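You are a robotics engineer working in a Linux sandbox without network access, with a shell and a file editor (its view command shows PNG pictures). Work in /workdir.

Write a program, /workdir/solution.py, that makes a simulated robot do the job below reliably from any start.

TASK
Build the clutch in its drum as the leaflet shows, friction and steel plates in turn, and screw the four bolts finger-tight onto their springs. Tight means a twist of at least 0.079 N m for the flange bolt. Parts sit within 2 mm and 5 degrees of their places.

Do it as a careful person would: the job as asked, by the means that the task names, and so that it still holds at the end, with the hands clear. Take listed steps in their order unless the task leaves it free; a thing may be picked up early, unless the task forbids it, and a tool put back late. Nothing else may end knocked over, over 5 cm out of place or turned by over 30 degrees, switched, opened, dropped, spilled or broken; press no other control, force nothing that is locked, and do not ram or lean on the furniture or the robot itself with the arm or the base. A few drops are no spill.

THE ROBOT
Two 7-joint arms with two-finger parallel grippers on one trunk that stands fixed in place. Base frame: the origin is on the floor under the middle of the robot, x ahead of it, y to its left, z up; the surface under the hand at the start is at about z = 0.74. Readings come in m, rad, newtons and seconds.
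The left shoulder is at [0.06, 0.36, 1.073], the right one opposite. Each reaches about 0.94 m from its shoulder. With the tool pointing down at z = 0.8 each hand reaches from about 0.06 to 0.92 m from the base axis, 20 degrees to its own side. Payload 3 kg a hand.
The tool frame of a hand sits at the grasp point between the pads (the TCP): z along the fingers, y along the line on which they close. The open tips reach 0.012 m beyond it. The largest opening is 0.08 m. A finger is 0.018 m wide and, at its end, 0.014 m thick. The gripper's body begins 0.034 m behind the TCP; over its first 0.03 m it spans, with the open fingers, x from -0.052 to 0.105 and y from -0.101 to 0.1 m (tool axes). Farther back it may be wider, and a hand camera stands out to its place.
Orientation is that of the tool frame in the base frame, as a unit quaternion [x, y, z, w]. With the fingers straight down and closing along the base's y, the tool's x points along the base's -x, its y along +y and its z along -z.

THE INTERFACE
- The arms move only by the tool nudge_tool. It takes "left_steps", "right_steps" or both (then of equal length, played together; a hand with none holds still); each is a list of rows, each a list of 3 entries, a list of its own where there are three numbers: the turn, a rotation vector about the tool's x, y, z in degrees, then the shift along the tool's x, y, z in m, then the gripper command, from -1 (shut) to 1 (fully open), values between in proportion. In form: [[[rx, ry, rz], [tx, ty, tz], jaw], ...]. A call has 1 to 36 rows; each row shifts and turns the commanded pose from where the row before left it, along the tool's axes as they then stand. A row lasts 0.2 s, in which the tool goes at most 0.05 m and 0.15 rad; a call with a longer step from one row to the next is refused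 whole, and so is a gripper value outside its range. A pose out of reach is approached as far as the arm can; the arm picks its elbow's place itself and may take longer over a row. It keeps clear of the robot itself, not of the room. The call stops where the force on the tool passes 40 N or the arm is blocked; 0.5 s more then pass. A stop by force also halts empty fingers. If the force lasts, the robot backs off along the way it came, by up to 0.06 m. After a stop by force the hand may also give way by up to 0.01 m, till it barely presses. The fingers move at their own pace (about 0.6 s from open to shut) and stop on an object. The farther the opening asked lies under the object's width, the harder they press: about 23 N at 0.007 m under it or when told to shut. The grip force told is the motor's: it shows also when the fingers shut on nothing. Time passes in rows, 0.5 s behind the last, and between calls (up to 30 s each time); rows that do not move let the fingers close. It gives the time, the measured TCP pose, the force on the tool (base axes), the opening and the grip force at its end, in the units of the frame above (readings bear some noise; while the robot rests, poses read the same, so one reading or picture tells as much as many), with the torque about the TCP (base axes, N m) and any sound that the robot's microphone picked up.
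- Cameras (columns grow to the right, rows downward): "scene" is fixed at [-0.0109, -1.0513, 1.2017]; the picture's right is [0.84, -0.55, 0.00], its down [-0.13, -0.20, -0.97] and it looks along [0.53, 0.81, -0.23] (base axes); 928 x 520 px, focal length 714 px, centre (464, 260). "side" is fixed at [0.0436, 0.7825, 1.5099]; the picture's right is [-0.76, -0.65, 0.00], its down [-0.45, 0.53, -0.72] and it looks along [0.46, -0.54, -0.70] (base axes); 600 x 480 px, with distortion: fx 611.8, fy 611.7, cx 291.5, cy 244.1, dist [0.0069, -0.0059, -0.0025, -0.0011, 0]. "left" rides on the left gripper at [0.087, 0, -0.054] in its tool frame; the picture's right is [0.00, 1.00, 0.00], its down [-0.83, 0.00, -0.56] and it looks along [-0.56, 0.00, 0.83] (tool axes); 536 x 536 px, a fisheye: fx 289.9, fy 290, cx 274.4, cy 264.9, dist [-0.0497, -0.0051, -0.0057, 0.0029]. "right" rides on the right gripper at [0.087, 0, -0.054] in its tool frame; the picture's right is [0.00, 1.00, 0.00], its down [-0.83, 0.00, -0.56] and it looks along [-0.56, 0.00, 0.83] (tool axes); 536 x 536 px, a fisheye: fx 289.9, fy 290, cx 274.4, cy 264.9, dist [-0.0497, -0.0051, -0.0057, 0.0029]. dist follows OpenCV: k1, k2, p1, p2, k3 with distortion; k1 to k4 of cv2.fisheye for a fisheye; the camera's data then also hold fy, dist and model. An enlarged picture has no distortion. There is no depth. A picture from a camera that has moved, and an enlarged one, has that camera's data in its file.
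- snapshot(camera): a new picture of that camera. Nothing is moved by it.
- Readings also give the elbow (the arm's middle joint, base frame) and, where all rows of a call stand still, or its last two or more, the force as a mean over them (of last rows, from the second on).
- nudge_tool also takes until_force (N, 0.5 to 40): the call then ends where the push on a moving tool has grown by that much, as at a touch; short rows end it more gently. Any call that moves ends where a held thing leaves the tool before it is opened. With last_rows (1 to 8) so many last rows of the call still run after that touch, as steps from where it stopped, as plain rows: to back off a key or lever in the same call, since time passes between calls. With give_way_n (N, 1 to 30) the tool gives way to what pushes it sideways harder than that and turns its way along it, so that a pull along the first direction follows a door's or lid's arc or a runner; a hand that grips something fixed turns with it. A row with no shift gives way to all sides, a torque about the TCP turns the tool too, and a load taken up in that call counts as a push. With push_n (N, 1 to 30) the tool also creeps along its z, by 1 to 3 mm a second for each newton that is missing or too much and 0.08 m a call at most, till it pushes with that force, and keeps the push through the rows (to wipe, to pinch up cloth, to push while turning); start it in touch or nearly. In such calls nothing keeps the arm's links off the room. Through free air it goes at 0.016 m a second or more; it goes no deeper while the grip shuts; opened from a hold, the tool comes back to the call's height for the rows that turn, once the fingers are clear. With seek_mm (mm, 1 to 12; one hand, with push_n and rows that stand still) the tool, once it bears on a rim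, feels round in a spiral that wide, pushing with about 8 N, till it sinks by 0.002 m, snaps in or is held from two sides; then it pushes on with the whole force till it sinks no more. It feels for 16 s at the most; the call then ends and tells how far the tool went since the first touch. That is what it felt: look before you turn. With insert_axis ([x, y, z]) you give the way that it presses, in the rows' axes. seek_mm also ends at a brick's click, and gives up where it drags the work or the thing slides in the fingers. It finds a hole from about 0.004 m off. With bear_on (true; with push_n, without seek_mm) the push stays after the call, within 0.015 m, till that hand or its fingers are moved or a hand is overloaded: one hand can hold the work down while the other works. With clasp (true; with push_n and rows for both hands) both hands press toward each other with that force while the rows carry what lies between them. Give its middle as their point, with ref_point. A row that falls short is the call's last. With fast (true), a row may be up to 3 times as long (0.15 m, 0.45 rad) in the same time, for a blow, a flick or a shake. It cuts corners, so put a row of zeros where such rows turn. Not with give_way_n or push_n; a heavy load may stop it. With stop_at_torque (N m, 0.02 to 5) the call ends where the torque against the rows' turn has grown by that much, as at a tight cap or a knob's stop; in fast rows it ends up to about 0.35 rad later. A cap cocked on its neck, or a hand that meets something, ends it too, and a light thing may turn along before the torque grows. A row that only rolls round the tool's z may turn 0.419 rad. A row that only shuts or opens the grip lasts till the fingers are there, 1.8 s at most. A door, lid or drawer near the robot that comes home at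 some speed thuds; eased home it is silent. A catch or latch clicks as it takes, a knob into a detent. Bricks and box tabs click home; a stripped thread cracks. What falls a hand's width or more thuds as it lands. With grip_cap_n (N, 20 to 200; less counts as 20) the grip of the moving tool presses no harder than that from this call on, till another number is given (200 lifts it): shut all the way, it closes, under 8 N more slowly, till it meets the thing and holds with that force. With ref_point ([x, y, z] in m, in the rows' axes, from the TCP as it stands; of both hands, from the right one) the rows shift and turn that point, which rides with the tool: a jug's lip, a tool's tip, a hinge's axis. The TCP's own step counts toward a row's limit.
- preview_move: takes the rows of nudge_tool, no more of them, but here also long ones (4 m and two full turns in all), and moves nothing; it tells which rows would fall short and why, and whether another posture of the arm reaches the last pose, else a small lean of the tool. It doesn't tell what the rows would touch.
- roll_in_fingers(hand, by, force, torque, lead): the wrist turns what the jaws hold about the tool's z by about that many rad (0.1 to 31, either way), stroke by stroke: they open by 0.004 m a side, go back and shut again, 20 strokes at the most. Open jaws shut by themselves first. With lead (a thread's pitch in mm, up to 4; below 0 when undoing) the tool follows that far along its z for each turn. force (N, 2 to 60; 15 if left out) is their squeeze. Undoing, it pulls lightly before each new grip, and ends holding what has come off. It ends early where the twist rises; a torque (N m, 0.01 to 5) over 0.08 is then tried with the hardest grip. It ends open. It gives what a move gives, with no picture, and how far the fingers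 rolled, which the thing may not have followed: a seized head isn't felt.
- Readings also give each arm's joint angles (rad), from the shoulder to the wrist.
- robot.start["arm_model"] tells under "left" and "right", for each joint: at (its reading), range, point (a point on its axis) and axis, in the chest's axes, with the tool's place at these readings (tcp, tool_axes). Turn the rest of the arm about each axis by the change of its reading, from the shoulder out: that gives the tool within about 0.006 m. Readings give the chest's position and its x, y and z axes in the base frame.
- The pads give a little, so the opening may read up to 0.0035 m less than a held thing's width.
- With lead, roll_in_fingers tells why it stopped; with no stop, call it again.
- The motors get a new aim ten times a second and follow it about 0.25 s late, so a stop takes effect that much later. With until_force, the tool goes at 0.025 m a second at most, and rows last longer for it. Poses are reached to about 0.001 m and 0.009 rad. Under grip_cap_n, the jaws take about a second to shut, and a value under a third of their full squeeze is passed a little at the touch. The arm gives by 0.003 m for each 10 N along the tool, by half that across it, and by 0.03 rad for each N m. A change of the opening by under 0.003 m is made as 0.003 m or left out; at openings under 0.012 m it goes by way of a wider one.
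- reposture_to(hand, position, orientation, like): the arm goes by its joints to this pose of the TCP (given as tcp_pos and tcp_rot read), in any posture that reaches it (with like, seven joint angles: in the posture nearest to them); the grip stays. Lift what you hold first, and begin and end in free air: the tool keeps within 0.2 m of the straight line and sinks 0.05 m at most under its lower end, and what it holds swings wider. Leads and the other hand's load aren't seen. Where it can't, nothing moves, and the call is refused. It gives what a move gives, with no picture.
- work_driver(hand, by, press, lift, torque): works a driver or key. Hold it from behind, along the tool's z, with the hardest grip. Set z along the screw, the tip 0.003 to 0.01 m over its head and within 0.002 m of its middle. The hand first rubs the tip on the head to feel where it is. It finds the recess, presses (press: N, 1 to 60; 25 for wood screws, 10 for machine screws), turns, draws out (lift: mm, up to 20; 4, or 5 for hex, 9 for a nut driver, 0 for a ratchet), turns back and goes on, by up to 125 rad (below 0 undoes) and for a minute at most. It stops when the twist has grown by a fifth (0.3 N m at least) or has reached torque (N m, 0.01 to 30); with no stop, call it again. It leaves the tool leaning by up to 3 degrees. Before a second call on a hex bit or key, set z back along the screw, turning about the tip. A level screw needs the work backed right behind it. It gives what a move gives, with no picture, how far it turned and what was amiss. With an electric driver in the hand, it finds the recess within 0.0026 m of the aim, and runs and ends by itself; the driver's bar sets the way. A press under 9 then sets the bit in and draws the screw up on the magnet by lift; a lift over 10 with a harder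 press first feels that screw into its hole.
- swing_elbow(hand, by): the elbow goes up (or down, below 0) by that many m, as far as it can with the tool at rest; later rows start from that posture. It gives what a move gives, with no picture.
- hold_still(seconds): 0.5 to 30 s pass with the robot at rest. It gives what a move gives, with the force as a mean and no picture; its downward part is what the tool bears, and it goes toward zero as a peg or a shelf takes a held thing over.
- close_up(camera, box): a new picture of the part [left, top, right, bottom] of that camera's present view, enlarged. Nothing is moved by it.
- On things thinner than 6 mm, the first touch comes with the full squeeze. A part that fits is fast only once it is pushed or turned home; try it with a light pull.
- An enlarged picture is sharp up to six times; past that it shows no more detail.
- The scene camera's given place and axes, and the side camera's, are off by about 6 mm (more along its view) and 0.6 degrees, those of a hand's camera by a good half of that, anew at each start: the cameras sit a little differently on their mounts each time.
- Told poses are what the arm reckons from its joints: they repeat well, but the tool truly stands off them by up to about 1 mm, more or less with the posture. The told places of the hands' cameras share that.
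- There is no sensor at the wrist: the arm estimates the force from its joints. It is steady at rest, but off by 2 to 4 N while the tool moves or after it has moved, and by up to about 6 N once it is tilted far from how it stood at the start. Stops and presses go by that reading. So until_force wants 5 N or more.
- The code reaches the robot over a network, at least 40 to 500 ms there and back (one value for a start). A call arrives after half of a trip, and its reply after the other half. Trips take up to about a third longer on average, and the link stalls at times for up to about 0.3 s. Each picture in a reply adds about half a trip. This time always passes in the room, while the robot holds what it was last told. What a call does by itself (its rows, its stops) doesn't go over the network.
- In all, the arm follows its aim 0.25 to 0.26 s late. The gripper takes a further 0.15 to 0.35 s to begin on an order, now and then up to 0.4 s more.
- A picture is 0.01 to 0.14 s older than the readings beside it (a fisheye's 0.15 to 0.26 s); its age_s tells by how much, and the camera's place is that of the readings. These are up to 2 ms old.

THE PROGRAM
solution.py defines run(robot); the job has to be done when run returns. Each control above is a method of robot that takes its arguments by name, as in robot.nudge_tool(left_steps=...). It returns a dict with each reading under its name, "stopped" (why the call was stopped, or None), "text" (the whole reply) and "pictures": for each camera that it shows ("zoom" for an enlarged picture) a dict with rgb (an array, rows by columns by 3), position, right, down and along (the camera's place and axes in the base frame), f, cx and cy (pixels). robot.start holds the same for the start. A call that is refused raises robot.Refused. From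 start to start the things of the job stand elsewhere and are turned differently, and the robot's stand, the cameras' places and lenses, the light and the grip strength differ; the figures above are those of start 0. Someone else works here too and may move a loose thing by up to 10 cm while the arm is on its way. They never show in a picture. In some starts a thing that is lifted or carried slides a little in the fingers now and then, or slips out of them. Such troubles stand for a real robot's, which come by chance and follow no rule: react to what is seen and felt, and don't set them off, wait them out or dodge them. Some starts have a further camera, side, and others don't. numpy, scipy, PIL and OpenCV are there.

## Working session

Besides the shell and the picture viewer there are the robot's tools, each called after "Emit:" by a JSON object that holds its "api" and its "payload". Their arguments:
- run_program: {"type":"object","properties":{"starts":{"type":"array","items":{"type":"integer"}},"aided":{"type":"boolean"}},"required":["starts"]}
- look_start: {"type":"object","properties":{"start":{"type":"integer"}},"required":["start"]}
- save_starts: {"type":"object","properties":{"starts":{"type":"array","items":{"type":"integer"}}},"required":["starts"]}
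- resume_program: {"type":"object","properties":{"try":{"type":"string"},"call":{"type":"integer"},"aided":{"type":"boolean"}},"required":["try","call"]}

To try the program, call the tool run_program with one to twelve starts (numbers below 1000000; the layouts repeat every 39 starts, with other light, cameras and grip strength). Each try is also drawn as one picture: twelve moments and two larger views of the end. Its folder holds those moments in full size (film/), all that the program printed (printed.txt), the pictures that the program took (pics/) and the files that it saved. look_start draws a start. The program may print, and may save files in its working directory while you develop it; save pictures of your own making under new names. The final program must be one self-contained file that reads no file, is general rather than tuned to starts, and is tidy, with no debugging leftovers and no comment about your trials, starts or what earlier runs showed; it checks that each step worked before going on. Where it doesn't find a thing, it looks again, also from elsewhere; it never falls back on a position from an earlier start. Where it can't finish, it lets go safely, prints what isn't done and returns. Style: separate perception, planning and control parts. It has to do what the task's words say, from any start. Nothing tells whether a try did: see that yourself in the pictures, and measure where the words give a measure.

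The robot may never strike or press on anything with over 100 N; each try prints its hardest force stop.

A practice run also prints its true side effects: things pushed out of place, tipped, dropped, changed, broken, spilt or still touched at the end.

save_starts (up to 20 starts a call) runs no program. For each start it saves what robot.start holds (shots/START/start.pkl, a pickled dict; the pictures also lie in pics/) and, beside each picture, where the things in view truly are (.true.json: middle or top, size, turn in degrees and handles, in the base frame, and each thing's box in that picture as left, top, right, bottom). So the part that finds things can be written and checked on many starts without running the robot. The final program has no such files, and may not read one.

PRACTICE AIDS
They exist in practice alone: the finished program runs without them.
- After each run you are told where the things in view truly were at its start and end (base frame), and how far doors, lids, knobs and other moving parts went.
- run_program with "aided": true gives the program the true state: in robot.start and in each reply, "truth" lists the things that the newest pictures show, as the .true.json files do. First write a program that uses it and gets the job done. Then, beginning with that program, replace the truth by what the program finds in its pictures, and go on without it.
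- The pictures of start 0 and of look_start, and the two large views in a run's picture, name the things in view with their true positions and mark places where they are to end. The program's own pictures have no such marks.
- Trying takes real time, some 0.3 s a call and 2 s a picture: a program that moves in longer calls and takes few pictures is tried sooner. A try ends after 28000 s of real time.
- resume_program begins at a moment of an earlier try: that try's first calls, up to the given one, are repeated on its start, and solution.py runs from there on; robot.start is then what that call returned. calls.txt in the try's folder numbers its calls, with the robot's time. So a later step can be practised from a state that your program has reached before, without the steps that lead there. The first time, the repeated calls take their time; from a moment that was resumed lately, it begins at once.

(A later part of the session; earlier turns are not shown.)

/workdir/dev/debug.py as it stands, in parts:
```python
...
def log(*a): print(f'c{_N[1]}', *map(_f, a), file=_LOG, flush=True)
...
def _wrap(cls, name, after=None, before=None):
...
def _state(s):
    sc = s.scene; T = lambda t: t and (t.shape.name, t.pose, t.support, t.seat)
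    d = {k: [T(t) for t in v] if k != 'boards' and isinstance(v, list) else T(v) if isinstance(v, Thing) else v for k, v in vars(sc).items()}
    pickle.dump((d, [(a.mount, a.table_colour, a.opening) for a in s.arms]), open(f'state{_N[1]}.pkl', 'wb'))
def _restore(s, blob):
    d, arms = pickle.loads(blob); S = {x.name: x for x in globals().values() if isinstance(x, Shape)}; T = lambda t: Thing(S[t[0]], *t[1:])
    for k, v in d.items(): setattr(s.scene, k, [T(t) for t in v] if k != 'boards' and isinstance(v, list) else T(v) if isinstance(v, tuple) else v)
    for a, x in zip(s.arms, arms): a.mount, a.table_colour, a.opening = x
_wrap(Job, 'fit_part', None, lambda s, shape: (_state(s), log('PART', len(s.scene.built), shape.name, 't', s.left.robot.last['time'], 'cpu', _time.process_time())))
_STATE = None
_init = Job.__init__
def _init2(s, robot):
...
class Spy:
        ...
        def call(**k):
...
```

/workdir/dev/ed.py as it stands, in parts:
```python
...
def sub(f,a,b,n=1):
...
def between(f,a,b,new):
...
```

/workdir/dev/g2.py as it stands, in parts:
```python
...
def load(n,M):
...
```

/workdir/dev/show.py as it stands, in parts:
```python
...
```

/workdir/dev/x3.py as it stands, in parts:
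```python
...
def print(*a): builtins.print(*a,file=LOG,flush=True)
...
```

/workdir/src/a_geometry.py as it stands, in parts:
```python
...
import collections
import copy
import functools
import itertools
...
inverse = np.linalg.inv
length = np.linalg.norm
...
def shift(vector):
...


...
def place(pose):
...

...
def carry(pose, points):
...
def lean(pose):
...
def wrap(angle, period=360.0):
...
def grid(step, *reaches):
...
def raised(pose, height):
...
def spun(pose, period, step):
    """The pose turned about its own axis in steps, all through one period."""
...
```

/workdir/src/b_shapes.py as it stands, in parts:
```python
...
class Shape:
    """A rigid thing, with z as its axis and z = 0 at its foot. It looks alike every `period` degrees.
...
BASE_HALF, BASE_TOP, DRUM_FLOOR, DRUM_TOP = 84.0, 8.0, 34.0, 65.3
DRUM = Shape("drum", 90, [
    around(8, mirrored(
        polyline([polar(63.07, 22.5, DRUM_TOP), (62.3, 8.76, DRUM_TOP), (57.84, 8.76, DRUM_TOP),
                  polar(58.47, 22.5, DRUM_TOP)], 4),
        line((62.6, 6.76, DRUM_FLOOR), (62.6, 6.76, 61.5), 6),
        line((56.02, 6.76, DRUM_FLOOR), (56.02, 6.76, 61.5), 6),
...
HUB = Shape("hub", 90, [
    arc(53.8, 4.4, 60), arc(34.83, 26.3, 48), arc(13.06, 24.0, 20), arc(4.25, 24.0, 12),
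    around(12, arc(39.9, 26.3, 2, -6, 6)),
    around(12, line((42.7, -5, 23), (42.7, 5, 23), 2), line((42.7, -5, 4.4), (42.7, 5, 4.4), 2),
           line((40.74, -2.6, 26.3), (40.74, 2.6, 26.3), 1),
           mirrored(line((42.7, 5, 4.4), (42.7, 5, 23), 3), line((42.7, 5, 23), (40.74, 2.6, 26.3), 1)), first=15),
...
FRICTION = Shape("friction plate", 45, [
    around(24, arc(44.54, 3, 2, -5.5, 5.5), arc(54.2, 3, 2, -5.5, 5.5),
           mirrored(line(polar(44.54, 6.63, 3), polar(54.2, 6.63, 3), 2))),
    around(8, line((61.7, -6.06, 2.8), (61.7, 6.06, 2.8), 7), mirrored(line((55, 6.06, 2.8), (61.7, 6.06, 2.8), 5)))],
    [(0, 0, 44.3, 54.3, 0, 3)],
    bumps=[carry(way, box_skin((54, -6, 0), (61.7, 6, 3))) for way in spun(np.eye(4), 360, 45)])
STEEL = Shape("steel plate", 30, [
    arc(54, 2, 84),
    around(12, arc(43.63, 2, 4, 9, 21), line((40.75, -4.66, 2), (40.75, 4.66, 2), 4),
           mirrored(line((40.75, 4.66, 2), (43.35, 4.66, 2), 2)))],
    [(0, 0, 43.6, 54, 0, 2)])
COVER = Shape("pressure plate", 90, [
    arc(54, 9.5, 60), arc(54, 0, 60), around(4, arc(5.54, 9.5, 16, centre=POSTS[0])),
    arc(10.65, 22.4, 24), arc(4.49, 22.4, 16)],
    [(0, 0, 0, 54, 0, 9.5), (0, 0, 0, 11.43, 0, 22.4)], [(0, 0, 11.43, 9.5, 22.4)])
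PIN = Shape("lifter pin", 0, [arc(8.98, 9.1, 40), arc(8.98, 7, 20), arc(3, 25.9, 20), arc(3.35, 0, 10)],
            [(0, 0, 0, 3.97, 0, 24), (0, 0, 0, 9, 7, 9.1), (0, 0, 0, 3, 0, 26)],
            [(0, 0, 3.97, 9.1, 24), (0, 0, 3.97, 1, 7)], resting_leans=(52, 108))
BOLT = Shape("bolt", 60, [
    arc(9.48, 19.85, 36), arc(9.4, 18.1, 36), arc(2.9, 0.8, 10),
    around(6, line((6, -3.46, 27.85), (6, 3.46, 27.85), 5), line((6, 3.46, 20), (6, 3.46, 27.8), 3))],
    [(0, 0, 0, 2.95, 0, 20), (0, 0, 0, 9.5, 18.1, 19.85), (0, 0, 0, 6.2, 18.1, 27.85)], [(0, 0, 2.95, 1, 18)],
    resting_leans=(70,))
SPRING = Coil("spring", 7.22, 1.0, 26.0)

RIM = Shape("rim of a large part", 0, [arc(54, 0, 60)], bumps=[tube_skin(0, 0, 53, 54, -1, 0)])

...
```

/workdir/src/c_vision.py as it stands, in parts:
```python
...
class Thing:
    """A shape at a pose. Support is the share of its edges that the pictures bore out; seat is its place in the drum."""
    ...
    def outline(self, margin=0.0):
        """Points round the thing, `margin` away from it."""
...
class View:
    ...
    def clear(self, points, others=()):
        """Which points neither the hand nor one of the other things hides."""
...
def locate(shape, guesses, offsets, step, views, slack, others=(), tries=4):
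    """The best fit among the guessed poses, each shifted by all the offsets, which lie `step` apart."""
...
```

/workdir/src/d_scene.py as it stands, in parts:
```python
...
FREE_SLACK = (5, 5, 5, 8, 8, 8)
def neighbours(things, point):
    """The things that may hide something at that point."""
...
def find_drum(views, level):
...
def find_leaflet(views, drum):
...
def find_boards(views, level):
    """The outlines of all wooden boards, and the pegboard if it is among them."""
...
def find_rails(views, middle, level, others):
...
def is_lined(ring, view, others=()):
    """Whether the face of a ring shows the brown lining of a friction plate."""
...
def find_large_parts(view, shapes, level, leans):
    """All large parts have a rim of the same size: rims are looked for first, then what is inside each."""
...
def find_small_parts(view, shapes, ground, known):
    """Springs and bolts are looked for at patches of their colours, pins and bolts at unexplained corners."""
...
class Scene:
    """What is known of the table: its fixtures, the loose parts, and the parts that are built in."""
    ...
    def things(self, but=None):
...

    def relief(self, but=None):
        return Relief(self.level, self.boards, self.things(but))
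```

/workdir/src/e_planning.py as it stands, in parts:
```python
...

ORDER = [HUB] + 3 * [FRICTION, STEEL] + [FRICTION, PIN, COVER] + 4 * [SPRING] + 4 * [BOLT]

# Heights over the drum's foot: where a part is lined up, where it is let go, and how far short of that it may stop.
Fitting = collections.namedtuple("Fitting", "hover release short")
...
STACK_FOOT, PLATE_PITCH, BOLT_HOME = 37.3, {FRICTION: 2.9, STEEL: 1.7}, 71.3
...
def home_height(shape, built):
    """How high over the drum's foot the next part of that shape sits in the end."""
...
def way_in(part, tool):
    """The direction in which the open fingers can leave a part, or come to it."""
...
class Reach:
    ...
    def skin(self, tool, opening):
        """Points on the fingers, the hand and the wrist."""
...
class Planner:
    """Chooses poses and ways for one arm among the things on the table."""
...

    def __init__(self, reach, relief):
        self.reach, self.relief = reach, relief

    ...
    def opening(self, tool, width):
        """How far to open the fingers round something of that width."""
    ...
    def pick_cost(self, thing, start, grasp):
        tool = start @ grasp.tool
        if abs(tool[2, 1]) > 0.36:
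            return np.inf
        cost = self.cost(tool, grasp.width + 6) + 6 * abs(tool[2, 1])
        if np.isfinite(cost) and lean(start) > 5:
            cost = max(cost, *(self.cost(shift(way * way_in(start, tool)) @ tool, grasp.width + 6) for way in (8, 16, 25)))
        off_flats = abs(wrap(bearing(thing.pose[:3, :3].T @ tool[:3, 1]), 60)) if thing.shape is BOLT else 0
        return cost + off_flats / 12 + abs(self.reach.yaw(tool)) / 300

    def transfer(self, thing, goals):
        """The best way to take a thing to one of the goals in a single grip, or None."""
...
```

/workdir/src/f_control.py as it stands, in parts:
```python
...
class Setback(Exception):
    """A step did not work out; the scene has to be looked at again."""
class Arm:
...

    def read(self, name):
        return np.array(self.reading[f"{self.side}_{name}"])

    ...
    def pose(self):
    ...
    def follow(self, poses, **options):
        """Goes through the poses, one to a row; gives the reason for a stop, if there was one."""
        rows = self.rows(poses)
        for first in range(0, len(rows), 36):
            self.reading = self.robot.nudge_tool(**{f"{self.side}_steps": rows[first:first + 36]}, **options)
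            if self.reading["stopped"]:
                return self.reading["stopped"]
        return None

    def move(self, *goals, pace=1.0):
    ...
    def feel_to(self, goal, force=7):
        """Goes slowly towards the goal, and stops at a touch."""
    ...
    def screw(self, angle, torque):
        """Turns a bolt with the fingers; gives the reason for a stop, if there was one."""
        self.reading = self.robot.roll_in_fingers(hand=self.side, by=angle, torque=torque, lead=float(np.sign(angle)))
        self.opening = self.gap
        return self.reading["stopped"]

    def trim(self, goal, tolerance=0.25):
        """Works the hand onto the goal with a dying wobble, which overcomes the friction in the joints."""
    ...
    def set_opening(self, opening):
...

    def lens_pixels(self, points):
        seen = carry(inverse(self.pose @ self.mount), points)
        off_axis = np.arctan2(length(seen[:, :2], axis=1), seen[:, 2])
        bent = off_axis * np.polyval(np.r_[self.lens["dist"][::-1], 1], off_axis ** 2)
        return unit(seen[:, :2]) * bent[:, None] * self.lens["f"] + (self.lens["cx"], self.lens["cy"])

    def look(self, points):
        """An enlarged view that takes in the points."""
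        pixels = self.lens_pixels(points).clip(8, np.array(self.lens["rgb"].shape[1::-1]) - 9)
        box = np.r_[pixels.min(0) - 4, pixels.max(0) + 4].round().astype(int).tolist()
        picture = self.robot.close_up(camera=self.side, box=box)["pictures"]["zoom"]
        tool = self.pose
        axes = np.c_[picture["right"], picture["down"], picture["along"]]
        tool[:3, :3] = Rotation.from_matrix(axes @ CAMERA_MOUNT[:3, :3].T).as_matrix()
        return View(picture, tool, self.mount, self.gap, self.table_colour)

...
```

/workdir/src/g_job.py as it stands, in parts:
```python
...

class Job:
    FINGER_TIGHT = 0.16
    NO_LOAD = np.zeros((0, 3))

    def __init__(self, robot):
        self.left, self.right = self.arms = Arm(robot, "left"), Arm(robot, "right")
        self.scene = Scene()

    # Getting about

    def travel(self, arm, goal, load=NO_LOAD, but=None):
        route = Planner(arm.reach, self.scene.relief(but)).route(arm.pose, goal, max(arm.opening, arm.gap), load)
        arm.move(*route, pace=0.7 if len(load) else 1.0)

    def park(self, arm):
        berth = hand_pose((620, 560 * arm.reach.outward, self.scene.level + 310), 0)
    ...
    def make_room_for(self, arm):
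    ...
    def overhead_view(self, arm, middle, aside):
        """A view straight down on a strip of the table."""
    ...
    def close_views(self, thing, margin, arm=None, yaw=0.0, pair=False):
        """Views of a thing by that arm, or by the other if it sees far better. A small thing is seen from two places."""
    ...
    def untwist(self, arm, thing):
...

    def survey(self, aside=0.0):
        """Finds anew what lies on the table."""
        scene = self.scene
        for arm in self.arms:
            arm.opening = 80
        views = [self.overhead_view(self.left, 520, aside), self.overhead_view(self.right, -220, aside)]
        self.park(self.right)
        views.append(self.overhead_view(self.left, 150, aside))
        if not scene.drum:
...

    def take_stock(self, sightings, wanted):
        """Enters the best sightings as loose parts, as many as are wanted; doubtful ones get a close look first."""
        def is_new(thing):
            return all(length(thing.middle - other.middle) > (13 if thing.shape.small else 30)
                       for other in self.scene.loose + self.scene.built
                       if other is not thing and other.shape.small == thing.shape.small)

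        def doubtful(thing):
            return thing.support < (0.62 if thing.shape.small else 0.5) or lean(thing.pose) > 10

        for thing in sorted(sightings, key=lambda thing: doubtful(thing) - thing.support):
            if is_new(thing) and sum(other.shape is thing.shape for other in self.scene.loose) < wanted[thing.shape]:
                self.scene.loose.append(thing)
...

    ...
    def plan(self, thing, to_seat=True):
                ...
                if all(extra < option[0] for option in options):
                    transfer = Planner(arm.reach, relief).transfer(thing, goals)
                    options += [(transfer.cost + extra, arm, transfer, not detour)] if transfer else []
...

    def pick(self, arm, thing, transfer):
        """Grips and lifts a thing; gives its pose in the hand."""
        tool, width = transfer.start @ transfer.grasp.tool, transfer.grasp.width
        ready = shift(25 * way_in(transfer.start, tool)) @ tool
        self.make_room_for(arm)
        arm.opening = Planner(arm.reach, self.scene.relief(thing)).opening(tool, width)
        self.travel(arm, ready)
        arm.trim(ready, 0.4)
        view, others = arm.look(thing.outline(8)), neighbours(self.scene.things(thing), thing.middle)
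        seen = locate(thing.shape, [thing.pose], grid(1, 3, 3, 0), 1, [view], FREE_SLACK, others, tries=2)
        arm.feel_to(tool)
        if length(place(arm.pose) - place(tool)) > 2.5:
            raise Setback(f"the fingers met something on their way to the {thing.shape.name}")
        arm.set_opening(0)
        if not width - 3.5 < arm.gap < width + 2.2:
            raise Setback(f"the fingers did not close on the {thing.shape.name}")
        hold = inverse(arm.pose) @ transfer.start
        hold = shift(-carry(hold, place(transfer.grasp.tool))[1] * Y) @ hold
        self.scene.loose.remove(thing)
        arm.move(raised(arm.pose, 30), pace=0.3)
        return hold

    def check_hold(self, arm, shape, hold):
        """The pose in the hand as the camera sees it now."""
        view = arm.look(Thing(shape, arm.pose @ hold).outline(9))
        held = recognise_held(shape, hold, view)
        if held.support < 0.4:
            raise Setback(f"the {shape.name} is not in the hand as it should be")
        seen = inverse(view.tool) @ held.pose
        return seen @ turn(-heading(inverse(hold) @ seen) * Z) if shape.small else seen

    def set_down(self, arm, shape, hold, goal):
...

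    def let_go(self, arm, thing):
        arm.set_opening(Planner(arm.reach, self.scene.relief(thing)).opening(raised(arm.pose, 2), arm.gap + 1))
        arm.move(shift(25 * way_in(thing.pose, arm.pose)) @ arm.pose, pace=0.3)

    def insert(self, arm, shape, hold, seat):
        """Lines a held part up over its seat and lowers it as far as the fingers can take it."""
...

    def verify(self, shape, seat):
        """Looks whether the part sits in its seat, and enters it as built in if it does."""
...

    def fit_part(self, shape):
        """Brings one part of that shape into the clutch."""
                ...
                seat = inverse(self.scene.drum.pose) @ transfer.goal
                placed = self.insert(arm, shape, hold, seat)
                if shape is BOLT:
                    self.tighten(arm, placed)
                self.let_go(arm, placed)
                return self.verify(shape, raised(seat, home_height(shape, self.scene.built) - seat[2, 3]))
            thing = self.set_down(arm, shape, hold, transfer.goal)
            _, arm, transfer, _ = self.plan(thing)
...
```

View /workdir/start0/pics/000_side.png

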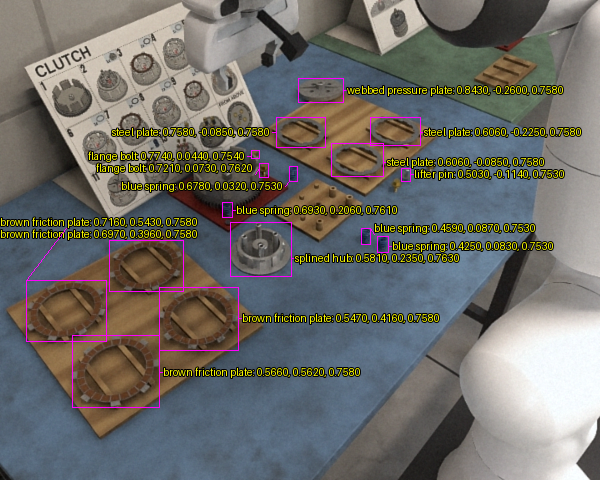

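```bash
cd /workdir && cat > /tmp/e.py <<'EOF'
exec(open('/workdir/dev/ed.py').read())
J='src/g_job.py'; P='src/e_planning.py'
sub(J,'''    NO_LOAD = np.zeros((0, 3))

    def __init__(self, robot):
        self.left, self.right = self.arms = Arm(robot, "left"), Arm(robot, "right")
        self.scene = Scene()
''','''    PATIENCE = 6
    NO_LOAD = np.zeros((0, 3))

    def __init__(self, robot):
        self.left, self.right = self.arms = Arm(robot, "left"), Arm(robot, "right")
        self.scene = Scene()
        self.load = None
        self.setbacks, self.tried_grips, self.tried_seat = 0, [], None
''')
sub(J,'class Job:','Load = collections.namedtuple("Load", "arm shape hold origin")\n\n\nclass Job:')
between(J,'    def survey(self','    def take_stock','''    def survey(self):
        """Finds anew what lies on the table, and looks again from elsewhere while something is missing."""
        self.scene.loose = []
        for aside in np.roll((0, 90, -90), self.setbacks):
            self.search(aside)
            if not self.scene.missing():
                break
        if not self.scene.drum:
            raise Setback("the drum is not in view")

    def search(self, aside):
        scene = self.scene
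        for arm in self.arms:
            arm.opening = 80
        views = [self.overhead_view(self.left, 520, aside), self.overhead_view(self.right, -220, aside)]
        self.park(self.right)
        views.append(self.overhead_view(self.left, 150, aside))
        if not scene.drum:
            drum = find_drum(views, scene.level)
            if not drum or drum.support < 0.45:
                return
            scene.drum, scene.leaflet = drum, find_leaflet(views, drum)
        if not self.left.untwisted:
            self.untwist(self.left, scene.drum)
        round_drum = self.close_views(scene.drum, 10, yaw=aside, pair=True)
        if not scene.built:
            scene.drum = locate(DRUM, [scene.drum.pose], grid(1, 4, 4, 6), 1, round_drum, (5, 5, 5, 0.001, 0.001, 2))
            scene.level = scene.drum.pose[2, 3] - 0.4
        if not scene.boards:
            scene.boards, scene.pegboards = find_boards(views, scene.level)
        for height, leans in ((0, ()), (0, (12, 24, 36, 48)), (DRUM_TOP - 15, (12, 24))):
            large = [shape for shape in scene.missing() if not shape.small]
            self.take_stock([thing for view in views if large for thing in find_large_parts(view, large, scene.level + height, leans)])
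        plates = [thing for thing in scene.loose if thing.shape in PLATE_PITCH]
        rails = [find_rails([min(views, key=lambda view: abs(view.camera[1, 3] - thing.pose[1, 3]))], place(thing.pose),
                            scene.level, neighbours(plates, thing.middle))
                 for thing in plates if all(length(thing.middle - place(known.pose)) > 60 for known in scene.rails)]
        scene.rails += [thing for thing in rails if thing.support > 0.4]
        if plates and not self.right.untwisted:
            self.untwist(self.right, min(plates, key=lambda thing: length(thing.middle - self.right.reach.shoulder)))
        small, ground = [shape for shape in scene.missing() if shape.small], scene.relief()
        self.take_stock([thing for view in views + round_drum for thing in find_small_parts(view, small, ground, scene.things())])

''')
sub(J,'def take_stock(self, sightings, wanted):','def take_stock(self, sightings):')
sub(J,'as many as are wanted;','as many as are missing;')
sub(J,'if is_new(thing) and sum(other.shape is thing.shape for other in self.scene.loose) < wanted[thing.shape]:','if is_new(thing) and thing.shape in self.scene.missing():')
sub(J,'transfer = Planner(arm.reach, relief).transfer(thing, goals)','transfer = Planner(arm.reach, relief, self.tried_grips).transfer(thing, goals)')
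between(J,'    def pick(self','    def check_hold','''    def pick(self, arm, thing, transfer):
        """Grips and lifts a thing, after a last look at it; gives its pose in the hand."""
        start, grasp = transfer.start, transfer.grasp
        tool = start @ grasp.tool
        self.tried_grips.append(tool)
        self.make_room_for(arm)
        arm.opening = Planner(arm.reach, self.scene.relief(thing)).opening(tool, grasp.width)
        back = shift(25 * way_in(start, tool))
        self.travel(arm, back @ tool)
        view, others = arm.look(thing.outline(10)), neighbours(self.scene.things(thing), thing.middle)
        if view.clear(carry(thing.pose, thing.shape.skin[::10]), others).mean() > 0.7:
            seen = locate(thing.shape, [thing.pose], grid(1, 3, 3, 0), 1, [view], (2, 2, 0.1, 0.3, 0.3, 2), others, tries=2)
            if seen.support < 0.45:
                raise Setback(f"the {thing.shape.name} has moved")
            start = shift(seen.middle - thing.middle) @ start
            tool = start @ grasp.tool
        arm.trim(back @ tool, 0.4)
        arm.feel_to(tool)
        if length(place(arm.pose) - place(tool)) > 2.5:
            raise Setback(f"the fingers met something on their way to the {thing.shape.name}")
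        arm.set_opening(0)
        hold = inverse(arm.pose) @ start
        hold = shift(-carry(hold, place(grasp.tool))[1] * Y) @ hold
        if not grasp.width - 3.5 < arm.gap < grasp.width + 2.2:
            raise Setback(f"the fingers did not close on the {thing.shape.name}")
        self.scene.loose.remove(thing)
        self.load = Load(arm, thing.shape, hold, start)
        arm.move(raised(arm.pose, 30), pace=0.3)
        return hold

''')
sub(J,'''    def let_go(self, arm, thing):
''','''    def let_go(self, arm, thing):
        self.load = None
''')
between(J,'    def verify(self','    def fit_part','''    def is_seated(self, shape, seat):
        """Looks whether a part sits in that seat, and enters it as built in if it does."""
        scene = self.scene
        expected = Thing(shape, scene.drum.pose @ seat, seat=seat)
        views, others = self.close_views(expected, 16, yaw=wrap(70 * self.setbacks, 200), pair=True), [scene.drum] + scene.built
        found = locate(shape, spun(expected.pose, shape.period * shape.small, 12), grid(1, 2, 2, 12) + 10 * Z, 1, views, FREE_SLACK, others)
        miss = inverse(expected.pose) @ found.pose
        if found.support < 0.4 or length(found.middle - expected.middle) > 2.2 or lean(miss) > (6 if shape.small else 2):
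            return False
        if shape in PLATE_PITCH and is_lined(found.pose, views[0], others) != (shape is FRICTION):
            return False
        scene.built.append(expected)
        return True

''')
sub(J,'''                placed = self.insert(arm, shape, hold, seat)
''','''                self.tried_seat = raised(seat, home_height(shape, self.scene.built) - seat[2, 3])
                placed = self.insert(arm, shape, hold, seat)
''')
sub(J,'''                return self.verify(shape, raised(seat, home_height(shape, self.scene.built) - seat[2, 3]))
''','''                if not self.is_seated(shape, self.tried_seat):
                    raise Setback(f"the {shape.name} does not sit in its place")
                return
''')
open('/workdir/'+J,'a').write('''
    # The whole

    def free_hands(self):
        """Puts back what is still held, and takes the hands up into free air."""
        load, self.load = self.load, None
        if load and load.arm.holds_something():
            load.arm.move(raised(load.arm.pose, 30), pace=0.3)
            self.travel(load.arm, raised(load.origin, 30) @ inverse(load.hold), carry(load.hold, load.shape.skin[::20]))
            load.arm.feel_to(load.origin @ inverse(load.hold), 6)
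        for arm in self.arms:
            arm.set_opening(max(arm.opening, arm.gap + 8))
            if arm.pose[2, 3] < self.scene.level + 150:
                arm.move(raised(arm.pose, 50), pace=0.3)

    def next_step(self):
        shape = ORDER[len(self.scene.built)]
        if self.setbacks:
            self.free_hands()
            if self.tried_seat is not None and self.is_seated(shape, self.tried_seat):
                return
        if self.setbacks or all(thing.shape is not shape for thing in self.scene.loose):
            self.survey()
        self.fit_part(shape)

    def work(self):
        """Builds as much of the clutch as it can; gives the parts that are left."""
        while len(self.scene.built) < len(ORDER) and self.setbacks < self.PATIENCE:
            try:
                self.next_step()
                self.setbacks, self.tried_grips, self.tried_seat = 0, [], None
            except Setback as setback:
                print(f"Setback: {setback}.")
                self.setbacks += 1
        for step in [self.free_hands] + [functools.partial(self.park, arm) for arm in self.arms]:
            with contextlib.suppress(Setback):
                step()
        return ORDER[len(self.scene.built):]


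def run(robot):
    left_over = Job(robot).work()
    if left_over:
        print("Not fitted: " + ", ".join(shape.name for shape in left_over) + ".")
    else:
        print("The clutch is built and its four bolts are tight.")
''')
sub('src/a_geometry.py','import copy\n','import contextlib\nimport copy\n')
sub(P,'ORDER = [HUB] + 3 * [FRICTION, STEEL] + [FRICTION, PIN, COVER] + 4 * [SPRING] + 4 * [BOLT]\n\n','')
sub('src/b_shapes.py','RIM = Shape(','ORDER = [HUB] + 3 * [FRICTION, STEEL] + [FRICTION, PIN, COVER] + 4 * [SPRING] + 4 * [BOLT]\n\nRIM = Shape(')
sub('src/d_scene.py','    def relief(self, but','''    def missing(self):
        return collections.Counter(ORDER) - collections.Counter(thing.shape for thing in self.built + self.loose)

    def relief(self, but''')
sub(P,'''    def __init__(self, reach, relief):
        self.reach, self.relief = reach, relief''','''    def __init__(self, reach, relief, tried=()):
        self.reach, self.relief, self.tried = reach, relief, tried''')
sub(P,'''        return cost + off_flats / 12 + abs''','''        repeats = sum(length(place(tool) - place(other)) < 6 and length(tool[:3, :3] - other[:3, :3]) < 0.5 for other in self.tried)
        return cost + 4 * repeats + off_flats / 12 + abs''')
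C='src/f_control.py'
sub(C,'''    def read(self, name):''','''    def call(self, control, **arguments):
        try:
            return getattr(self.robot, control)(**arguments)
        except self.robot.Refused as refusal:
            raise Setback(f"{control} was refused: {refusal}") from refusal

    def read(self, name):''')
sub(C,'self.robot.nudge_tool(**','self.call("nudge_tool", **')
sub(C,'self.robot.roll_in_fingers(','self.call("roll_in_fingers", ')
sub(C,'self.robot.close_up(','self.call("close_up", ')
sub(C,'''    def lens_pixels''','''    def holds_something(self):
        self.set_opening(0)
        return self.gap > 1.2

    def lens_pixels''')
D='dev/debug.py'
sub(D,'(a.mount, a.table_colour, a.opening) for a','(a.mount, a.table_colour, a.opening, a.untwisted) for a')
sub(D,'a.mount, a.table_colour, a.opening = x','a.mount, a.table_colour, a.opening, a.untwisted = (x + (False,))[:4]')
sub(D,"_STATE = None\n","_wrap(None, 'find_twist', lambda r, *a: log('twist', r))\n_wrap(Job, 'is_seated', lambda r, *a: log('  seated', r))\n_wrap(Job, 'work', lambda r, s: log('DONE left', len(r), 't', s.left.robot.last['time']))\n_STATE = None\n")
open('/workdir/'+D,'a').write('''_run = run
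def run(robot):
    try: _run(robot)
    except Exception: log('CRASH', traceback.format_exc()[-900:]); print('CRASH')
''')
EOF
python /tmp/e.py
cat > dev/mkstate.py <<'EOF'
# usage: mkstate.py run call [extra code] -> dev/st.py
import sys,glob
d=sorted(glob.glob(f'/workdir/runs/{sys.argv[1]}'))[0]; n=int(sys.argv[2])
open('/workdir/dev/st.py','w').write(f"_STATE=({n},{open(f'{d}/state{n}.pkl','rb').read()!r})\n"+'\n'.join(sys.argv[3:])+'\n')
EOF
python dev/mkstate.py 016_start0 249 "_wrap(Job,'work',None,lambda s:(setattr(s.left,'mount',turn(-0.62*Z)@s.left.mount),setattr(s.left,'untwisted',True)))" "Job.PATIENCE=2"; ./build.sh dev/debug.py dev/st.py
```

```text
1603 solution.py
```

Emit:
{"api": "resume_program", "payload": {"try": "016_start0", "call": 249, "aided": true}}

```text
start 0: the program ran to its end; ended at 1960 s after 337 calls; force stops 0; side effects: none; picture: runs/017_start0/film.png
truly, at the start (base frame, m): splined hub middle [0.581, 0.235, 0.763], turned -86.0 degrees; brown friction plate middle [0.547, 0.416, 0.758], turned -97.0 degrees; steel plate middle [0.606, -0.085, 0.758], turned -85.0 degrees; brown friction plate middle [0.566, 0.562, 0.758], turned -83.0 degrees; steel plate middle [0.606, -0.225, 0.758], turned -75.0 degrees; brown friction plate middle [0.697, 0.396, 0.758], turned -69.0 degrees; steel plate middle [0.758, -0.085, 0.758], turned -65.0 degrees; brown friction plate middle [0.716, 0.543, 0.758], turned -55.0 degrees; webbed pressure plate middle [0.843, -0.26, 0.758], turned -146.0 degrees; lifter pin middle [0.503, -0.114, 0.753], turned 84.0 degrees; blue spring middle [0.693, 0.206, 0.761], turned 157.0 degrees; blue spring middle [0.425, 0.083, 0.753], turned 82.0 degrees; blue spring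 middle [0.678, 0.032, 0.753], turned -164.0 degrees; blue spring middle [0.459, 0.087, 0.753], turned -3.0 degrees; flange bolt middle [0.774, 0.044, 0.754], turned 100.0 degrees; flange bolt middle [0.721, 0.073, 0.762], turned 90.0 degrees
truly, at the end (base frame, m): splined hub middle [0.747, 0.15, 0.797], turned -91.0 degrees; brown friction plate middle [0.747, 0.15, 0.784], turned 180.0 degrees; steel plate middle [0.747, 0.15, 0.782], turned -1.0 degrees; brown friction plate middle [0.747, 0.15, 0.779], turned 0.0 degrees; steel plate middle [0.747, 0.15, 0.791], turned 30.0 degrees; brown friction plate middle [0.747, 0.15, 0.793], turned -135.0 degrees; steel plate middle [0.747, 0.151, 0.786], turned 30.0 degrees; brown friction plate middle [0.747, 0.15, 0.788], turned -135.0 degrees; webbed pressure plate middle [0.746, 0.15, 0.806], turned -91.0 degrees; lifter pin middle [0.746, 0.15, 0.804], turned 86.0 degrees; blue spring middle [0.765, 0.131, 0.817], turned -179.0 degrees; blue spring middle [0.766, 0.169, 0.817], turned 70.0 degrees; blue spring middle [0.728, 0.131, 0.817], turned 133.0 degrees; blue spring middle [0.727, 0.169, 0.817], turned 42.0 degrees; flange bolt middle [0.727, 0.131, 0.826], turned -31.0 degrees; flange bolt middle [0.766, 0.169, 0.826], turned -171.0 degrees
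Setback: the pressure plate has moved.
The clutch is built and its four bolts are tight.
```

```bash
cd /workdir; cat runs/017_start0/log.txt | cut -c1-170 | sed 's/ j (.*//' 
```

```text
c252 PART 8 lifter pin t 548.30 cpu 1.51
c256     fit 0 lifter [0, 1] (504.0 -114.3 740.2 0.0 0.0) s 0.91 err(1.0 -0.3 0.2) T0
c256   pick left cost 1.47 grasp 0.00 (504.0 -114.3 765.4 0.0 0.0) -> (748.6 149.8 816.5 -0.6 0.1)
c258     fit 1 lifter [2] (504.1 -114.4 740.3 0.0 0.1) s 0.86 err(1.1 -0.4 0.3) T0
c261     feel l miss (0.3 0.2 0.5) F (0.2 -1.3 -0.5)
c263     held gap 7.00
c265     fit 2 lifter [3] (748.6 148.9 809.1 -0.8 0.2) s 0.86 err(0.6 -0.1 0.1) T0
c265     slid (0.3 -0.1 -0.3 0.2 -0.1 -0.0)
c266     fit 3 drum [4] (747.7 150.1 741.0 -0.1 0.1) s 0.72 
c271     feel l miss (0.5 0.2 1.7) F (0.4 -0.7 3.0)
c278     fit 4 lifter [5, 6] (748.7 150.2 791.9 -0.6 0.1) s 0.88 err(0.7 0.2 0.9) T0
c278   seated True
c278 PART 9 pressure plate t 605.10 cpu 6.33
c281     fit 5 pressu [7] (842.7 -259.4 747.5 33.4 3.8) s 0.55 err(0.1 -0.0 0.7) T7
c281   pick right cost 2.30 grasp 0.70 (843.4 -261.2 775.5 33.1 7.7) -> (379.5 -100.0 768.3 0.0 7.0)
c283     fit 6 pressu [8] (845.7 -259.4 747.5 33.5 3.9) s 0.08 
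c283 SETBACK the pressure plate has moved
c315 SURVEY level 740.33 rails 7 pre(843,-313,L4,0.64) spr(679,33,L2,0.87) spr(427,82,L2,0.81) bol(775,44,L1,0.79) bol(499,-69,L1,0.77) bol(722,73,L1,0.74) spr(461,86,L3,
c315 PART 9 pressure plate t 666.20 cpu 21.60
c318     fit 51 pressu [32] (843.1 -312.5 745.3 125.3 5.6) s 0.86 err(-0.2 -0.3 -0.5) T5
c318   pick right cost 9.50 grasp 4.20 (843.4 -312.4 775.4 -54.5 36.4) -> (745.8 149.8 824.8 -0.6 41.9)
c320     fit 52 pressu [33] (843.2 -312.5 745.3 125.3 5.5) s 0.75 err(-0.1 -0.3 -0.5) T5
c324     feel r miss (-0.0 -0.1 0.3) F (-0.2 -0.7 1.0)
c326     held gap 22.50
c328     fit 53 pressu [34] (747.4 148.7 830.4 -0.5 2.4) s 0.63 err(0.9 -0.3 -0.4) T0
c328     slid (-0.3 -0.0 0.2 -0.1 2.5 -0.1)
c329     fit 54 drum [35] (747.1 150.1 740.7 -0.1 0.1) s 0.59 
c333     feel r miss (0.3 -0.1 1.0) F (1.1 0.4 2.6)
c340     fit 55 pressu [36, 37] (747.3 149.8 795.6 -0.5 0.1) s 0.70 err(1.3 -0.2 0.8) T0
c340   seated True
c340 PART 10 spring t 745.30 cpu 25.92
c344     fit 56 spring [38, 39] (425.0 82.1 739.8 0.0 1.7) s 0.66 err(0.4 -0.9 -0.2) T0
c344     fit 57 spring [38, 39] (425.5 82.5 739.9 -0.0 0.9) s 0.66 err(0.5 -0.7 -0.1) T0
c344     fit 58 spring [38, 39] (425.5 82.4 739.9 -0.0 0.8) s 0.65 err(0.5 -0.7 -0.1) T0
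c344   pick left cost 0.73 grasp 0.00 (425.8 82.0 767.0 0.0 1.7) -> (767.9 168.7 831.7 -0.6 0.1)
c346     fit 59 spring [40] (425.2 82.2 739.8 0.0 1.7) s 0.60 err(0.5 -0.8 -0.2) T0
c347     feel l miss (-0.0 0.3 -0.2) F (0.1 -1.4 0.5)
c349     held gap 15.80
c351     fit 60 spring [41] (769.0 169.2 831.9 -0.5 5.4) s 0.70 err(0.8 0.5 -0.2) T2
c351     slid (-1.2 -0.2 0.1 1.7 -5.2 0.0)
c352     fit 61 drum [42] (747.8 150.3 741.2 -0.1 0.1) s 0.73 
c357     feel l miss (0.3 0.1 0.9) F (0.4 -0.5 1.6)
c364     fit 62 spring [43, 44] (766.8 169.6 805.4 -0.6 1.2) s 0.73 err(0.6 -0.5 0.4) T0
c364   seated True
c364 PART 11 spring t 799.90 cpu 31.66
c368     fit 63 spring [45, 46] (459.9 86.9 739.8 -0.0 1.4) s 0.63 err(0.9 -0.4 -0.2) T0
c368     fit 64 spring [45, 46] (459.9 86.9 739.8 -0.0 1.4) s 0.63 err(0.9 -0.4 -0.2) T0
c368     fit 65 spring [45, 46] (459.9 86.9 739.8 -0.0 1.4) s 0.63 err(0.9 -0.4 -0.2) T0
c368   pick left cost 1.12 grasp 0.00 (459.9 86.3 767.0 -0.0 1.4) -> (729.7 169.1 831.7 44.4 0.1)
c370     fit 66 spring [47] (460.0 86.4 739.8 -0.0 1.1) s 0.72 err(1.0 -0.8 -0.2) T0
c374     feel l miss (0.8 -0.3 -0.5) F (0.7 0.0 0.2)
c376     held gap 15.70
c378     fit 67 spring [48] (730.1 171.1 832.1 44.3 0.4) s 0.64 err(2.1 1.0 -0.9) T2
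c378     slid (-1.3 -0.3 0.6 -0.0 -0.3 0.0)
c379     fit 68 drum [49] (747.8 150.2 741.4 -0.1 0.1) s 0.77 
c384     feel l miss (-0.5 -0.2 -0.6) F (1.3 -0.6 1.0)
c391     fit 69 spring [50, 51] (728.0 168.4 804.7 44.4 0.3) s 0.83 err(1.0 0.3 -0.3) T0
c391   seated True
c391 PART 12 spring t 863.40 cpu 37.18
c395     fit 70 spring [52, 53] (678.9 31.7 740.7 -0.0 0.6) s 0.76 err(0.9 -0.2 0.7) T0
c395   pick left cost 1.30 grasp 0.00 (678.9 32.0 767.9 20.0 0.6) -> (729.3 130.9 831.7 -45.6 0.1)
c397     fit 71 spring [54] (678.6 32.0 740.8 -0.0 0.5) s 0.81 err(0.6 0.2 0.8) T0
c401     feel l miss (-0.0 0.3 -0.4) F (0.1 -1.8 0.2)
c403     held gap 15.70
c405     fit 72 spring [55] (732.8 127.3 827.5 -45.8 2.2) s 0.44 err(3.4 -3.4 -3.5) T1
c405     slid (-5.3 0.0 4.2 -0.1 -2.0 -0.0)
c406     fit 73 drum [56] (747.7 150.3 741.2 -0.2 0.1) s 0.72 
c411     ! nudge_tool {'stopped': "stopped in row 6 (left hand): the force on the tool changed by as much as was asked; the commanded pose now lies on the row's line, as 
c411     feel l miss (0.4 -0.1 13.2) F (0.8 -0.5 0.8)
c411     seek from (726.2 134.1 848.5)
c412     ! nudge_tool {'stopped': 'stopped in row 3 (left hand): it sank and bears again, or is held from two sides; the commanded pose is now the measured one', 'left_me
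c412     seek (727.3 130.7 831.9) (0.0 -1.2 1.2)
c419     fit 74 spring [57, 58] (728.8 130.4 805.1 -45.6 0.6) s 0.78 err(0.7 0.3 0.1) T0
c419   seated True
c419 PART 13 spring t 932.40 cpu 43.62
c423     fit 75 spring [59, 60] (693.8 206.5 748.3 -0.0 0.8) s 0.61 err(0.8 0.4 0.3) T0
c423     fit 76 spring [59, 60] (693.5 206.3 748.4 -0.0 0.7) s 0.61 err(0.7 0.3 0.4) T0
c423     fit 77 spring [59, 60] (693.6 206.4 748.4 -0.0 0.8) s 0.61 err(0.7 0.3 0.4) T0
c423   pick left cost 3.91 grasp 1.17 (693.1 206.9 777.4 -40.0 13.2) -> (766.4 130.5 833.5 -0.6 13.9)
c425     fit 78 spring [61] (692.9 206.2 748.4 -0.0 0.7) s 0.75 err(0.0 0.1 0.4) T0
c429     feel l miss (-0.1 0.3 -0.6) F (-1.0 -1.6 1.5)
c431     held gap 15.70
c433     fit 79 spring [62] (770.5 130.0 829.8 -0.7 8.5) s 0.49 err(1.6 0.0 -0.3) T0
c433     slid (-2.5 -0.1 1.7 0.1 -8.8 -0.0)
c434     fit 80 drum [63] (747.9 149.9 741.6 -0.1 0.1) s 0.69 
c439     feel l miss (0.3 -0.6 0.7) F (0.2 -0.9 3.3)
c446     fit 81 spring [64, 65] (766.5 130.0 805.1 -0.6 1.5) s 0.75 err(1.2 0.0 0.1) T0
c446   seated True
c446 PART 14 bolt t 998.30 cpu 52.52
c450     fit 82 bolt [66, 67] (498.2 -69.4 739.6 27.6 0.7) s 0.79 
c450   pick left cost 0.42 grasp 0.00 (497.9 -69.2 772.3 -2.4 0.7) -> (729.7 169.1 850.6 -0.6 0.1)
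c452     fit 83 bolt [68] (498.6 -69.3 739.6 27.6 0.8) s 0.80 
c455     feel l miss (-0.0 0.3 0.2) F (0.9 -0.6 0.7)
c457     held gap 11.00
c459     fit 84 bolt [69] (729.4 168.9 837.0 29.7 0.7) s 0.89 
c459     slid (0.6 0.0 3.9 -0.1 -0.5 0.0)
c460     fit 85 drum [70] (747.9 150.2 741.6 -0.1 0.1) s 0.75 
c465     feel l miss (0.1 0.4 0.9) F (-0.8 -1.3 2.0)
c472     feel l miss (-0.3 -0.0 -0.6) F (-0.1 -0.9 1.7)
c473     ! roll_in_fingers {'left_mean force': [-0.94, -0.68, -0.07], 'right_mean force': [1.07, -0.91, -0.73], 'fingers rolled': 19.722, 'strokes': 6}
c474     ! roll_in_fingers {'left_mean force': [0.82, -1.13, 0.02], 'right_mean force': [1.39, -0.89, -0.34], 'fingers rolled': 18.85, 'strokes': 7}
c475     ! roll_in_fingers {'stopped': 'the twist at the wrist rose to the torque asked for', 'left_mean force': [-0.74, -0.33, 0.17], 'right_mean force': [0.47, 0.92, -0
c482     fit 86 bolt [71, 72] (729.0 169.8 811.8 6.3 0.4) s 0.82 
c482   seated True
c482 PART 15 bolt t 1236.80 cpu 58.43
c486     fit 87 bolt [73, 74] (478.0 -164.3 739.8 69.5 0.7) s 0.72 
c486   pick left cost 0.72 grasp 0.00 (477.6 -164.6 772.5 -20.5 0.7) -> (767.5 130.5 850.6 -0.6 0.1)
c488     fit 88 bolt [75] (478.2 -164.6 739.9 70.4 0.6) s 0.85 
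c491     feel l miss (0.0 0.1 -0.5) F (-0.1 -1.3 1.0)
c493     held gap 11.30
c495     fit 89 bolt [76] (767.2 129.0 840.8 30.4 1.9) s 0.91 
c495     slid (0.2 -0.9 -0.2 2.1 -0.2 0.0)
c496     fit 90 drum [77] (747.8 149.9 741.0 -0.0 0.1) s 0.72 
c501     feel l miss (0.1 -0.0 1.3) F (-2.4 0.0 5.2)
c502     ! roll_in_fingers {'left_mean force': [0.51, -0.82, 0.87], 'right_mean force': [0.59, -0.33, 0.3], 'fingers rolled': 19.722, 'strokes': 7}
c503     ! roll_in_fingers {'stopped': 'it turns too hard, or the strokes slip, at about 0.13 N m', 'left_mean force': [1.54, -1.21, 1.02], 'right_mean force': [1.46, 0.7
c510     fit 91 bolt [78, 79] (766.5 130.7 812.8 18.8 0.5) s 0.81 
c510   seated True
c510 PART 16 bolt t 1438.40 cpu 64.66
c514     fit 92 bolt [80, 81] (775.0 43.3 739.5 10.3 0.5) s 0.71 err(1.1 -0.6 -0.6) T0
c514   pick left cost 3.59 grasp 1.25 (775.0 43.1 775.2 50.3 6.6) -> (728.8 130.9 853.7 -0.6 6.9)
c516     fit 93 bolt [82] (775.3 44.2 739.5 9.6 0.5) s 0.72 err(1.4 0.3 -0.6) T0
c518     feel l miss (-0.5 -0.0 -0.2) F (-0.6 -0.7 0.8)
c520     held gap 11.20
c522     fit 94 bolt [83] (727.7 130.5 840.4 29.0 0.6) s 0.83 err(0.8 -0.3 0.3) T1
c522     slid (0.8 -0.2 -0.3 0.5 -0.1 -0.1)
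c523     fit 95 drum [84] (747.6 150.0 741.4 -0.1 0.1) s 0.76 
c528     feel l miss (-0.3 -0.2 1.2) F (0.4 -0.2 2.8)
c535     feel l miss (0.4 -0.3 -0.4) F (0.8 -0.9 1.3)
c536     ! roll_in_fingers {'left_mean force': [0.39, -1.23, 0.67], 'right_mean force': [-0.01, -0.79, -0.96], 'fingers rolled': 19.199, 'strokes': 6}
c537     ! roll_in_fingers {'left_mean force': [0.17, -1.08, 0.27], 'right_mean force': [-0.24, -0.39, -0.6], 'fingers rolled': 18.85, 'strokes': 7}
c538     ! roll_in_fingers {'stopped': 'the twist at the wrist rose to the torque asked for', 'left_mean force': [1.13, -1.59, 0.48], 'right_mean force': [0.27, 0.42, -0.
c545     fit 96 bolt [85, 86] (728.3 131.1 812.3 0.4 0.5) s 0.81 err(1.3 -0.0 0.2) T0
c545   seated True
c545 PART 17 bolt t 1710.00 cpu 72.03
c550     fit 97 bolt [87, 88] (721.8 72.6 748.1 1.7 0.1) s 0.69 err(0.8 -0.4 0.0) T0
c550     fit 98 bolt [87, 88] (721.7 72.6 748.1 1.7 0.1) s 0.70 err(0.8 -0.4 0.1) T0
c550     fit 99 bolt [87, 88] (721.7 72.5 748.2 61.7 0.3) s 0.69 err(0.7 -0.4 0.1) T0
c550   pick left cost 3.64 grasp 1.25 (721.7 72.1 783.8 -98.3 7.1) -> (768.4 168.7 853.6 -0.6 7.1)
c556     feel l miss (-0.0 -0.5 -0.2) F (0.6 0.0 0.7)
c558     held gap 11.00
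c561     fit 100 bolt [90] (768.6 169.0 840.3 28.2 0.5) s 0.88 err(0.5 -0.1 0.2) T0
c561     slid (0.2 0.2 0.2 -0.4 -0.5 -0.0)
c562     fit 101 drum [91] (747.6 150.2 741.1 -0.1 0.1) s 0.72 
c567     ! nudge_tool {'stopped': "stopped in row 6 (left hand): the force on the tool changed by as much as was asked; the commanded pose now lies on the row's line, as 
c567     feel l miss (0.4 -0.3 1.1) F (2.0 -0.4 0.8)
c574     feel l miss (0.2 0.2 -0.1) F (0.2 -0.6 1.0)
c575     ! roll_in_fingers {'left_mean force': [0.25, -1.68, 0.51], 'right_mean force': [0.73, 0.34, -0.09], 'fingers rolled': 19.722, 'strokes': 7}
c576     ! roll_in_fingers {'stopped': 'the twist at the wrist rose to the torque asked for', 'left_mean force': [0.14, 0.55, -0.5], 'right_mean force': [1.42, 1.0, 0.7],
c583     fit 102 bolt [92, 93] (767.2 168.4 812.2 38.9 0.9) s 0.70 err(1.1 -0.5 0.1) T0
c583   seated True
c586 DONE left 0 t 1959.90
```

View /workdir/runs/017_start0/film.png

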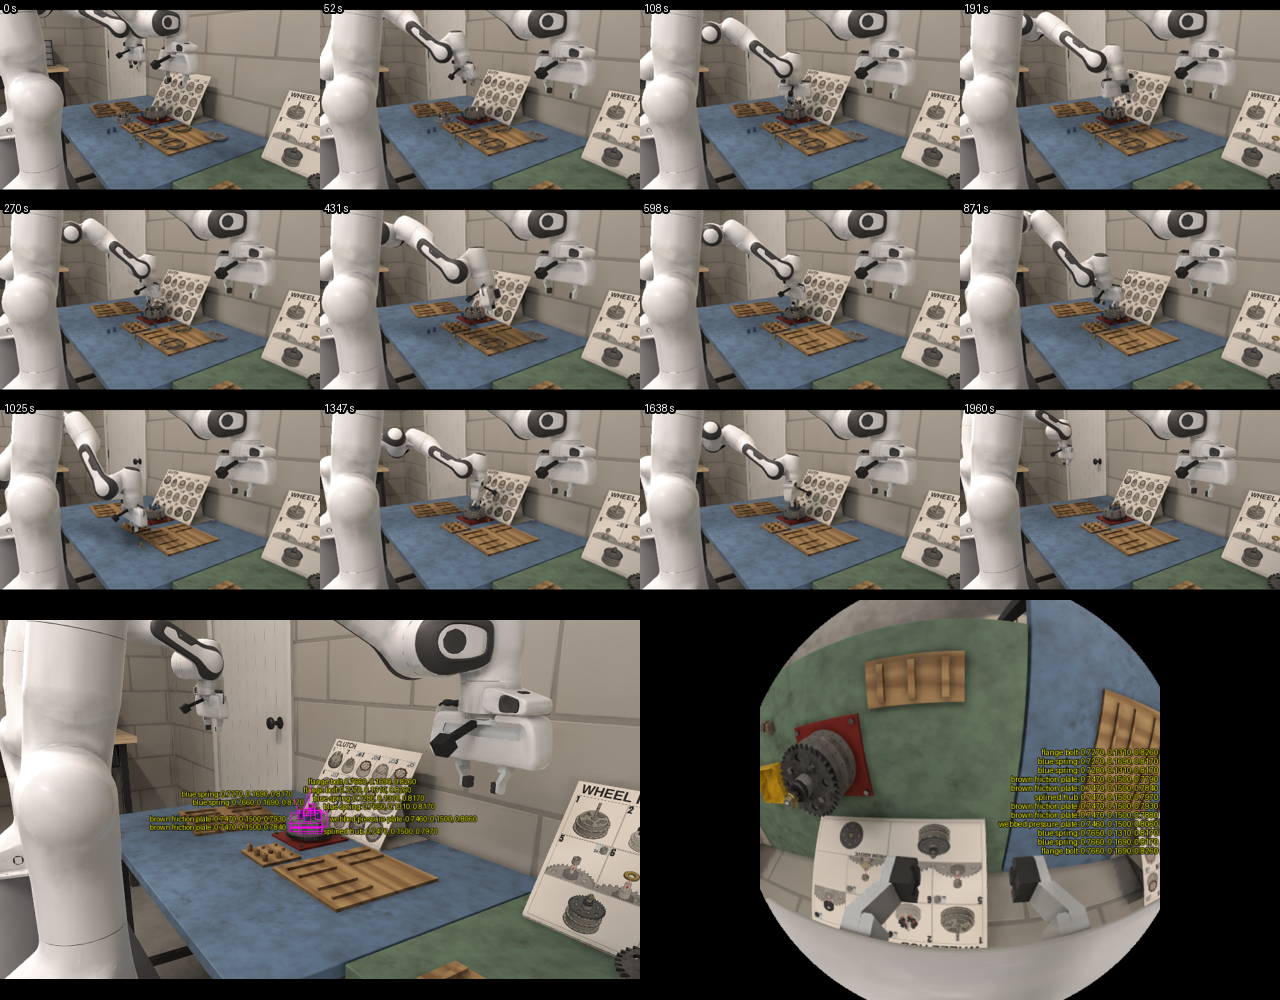

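```bash
cd /workdir && ls -l --time-style=full-iso runs/017_start0/state*.pkl | awk '{print $7,$9}' | head -20; grep -n roll runs/017_start0/calls.txt | cut -c1-400; python dev/show.py 017_start0 4 0.75 f60 f67 f72 f79 f102 f97
```

```text
02:03:56.535164848 runs/017_start0/state252.pkl
02:05:26.993455388 runs/017_start0/state278.pkl
02:07:05.670541746 runs/017_start0/state315.pkl
02:08:50.259599663 runs/017_start0/state340.pkl
02:10:09.442897407 runs/017_start0/state364.pkl
02:11:49.331671563 runs/017_start0/state391.pkl
02:13:44.083122820 runs/017_start0/state419.pkl
02:15:25.979096994 runs/017_start0/state446.pkl
02:25:10.933773923 runs/017_start0/state482.pkl
02:34:27.612318965 runs/017_start0/state510.pkl
02:46:00.765008476 runs/017_start0/state545.pkl
473:473 1128.9 s roll_in_fingers
474:474 1199.1 s roll_in_fingers
475:475 1223.1 s roll_in_fingers
502:502 1347.1 s roll_in_fingers
503:503 1423.4 s roll_in_fingers
536:536 1568.2 s roll_in_fingers
537:537 1637.8 s roll_in_fingers
538:538 1698.2 s roll_in_fingers
575:575 1858.3 s roll_in_fingers
576:576 1935.0 s roll_in_fingers
```

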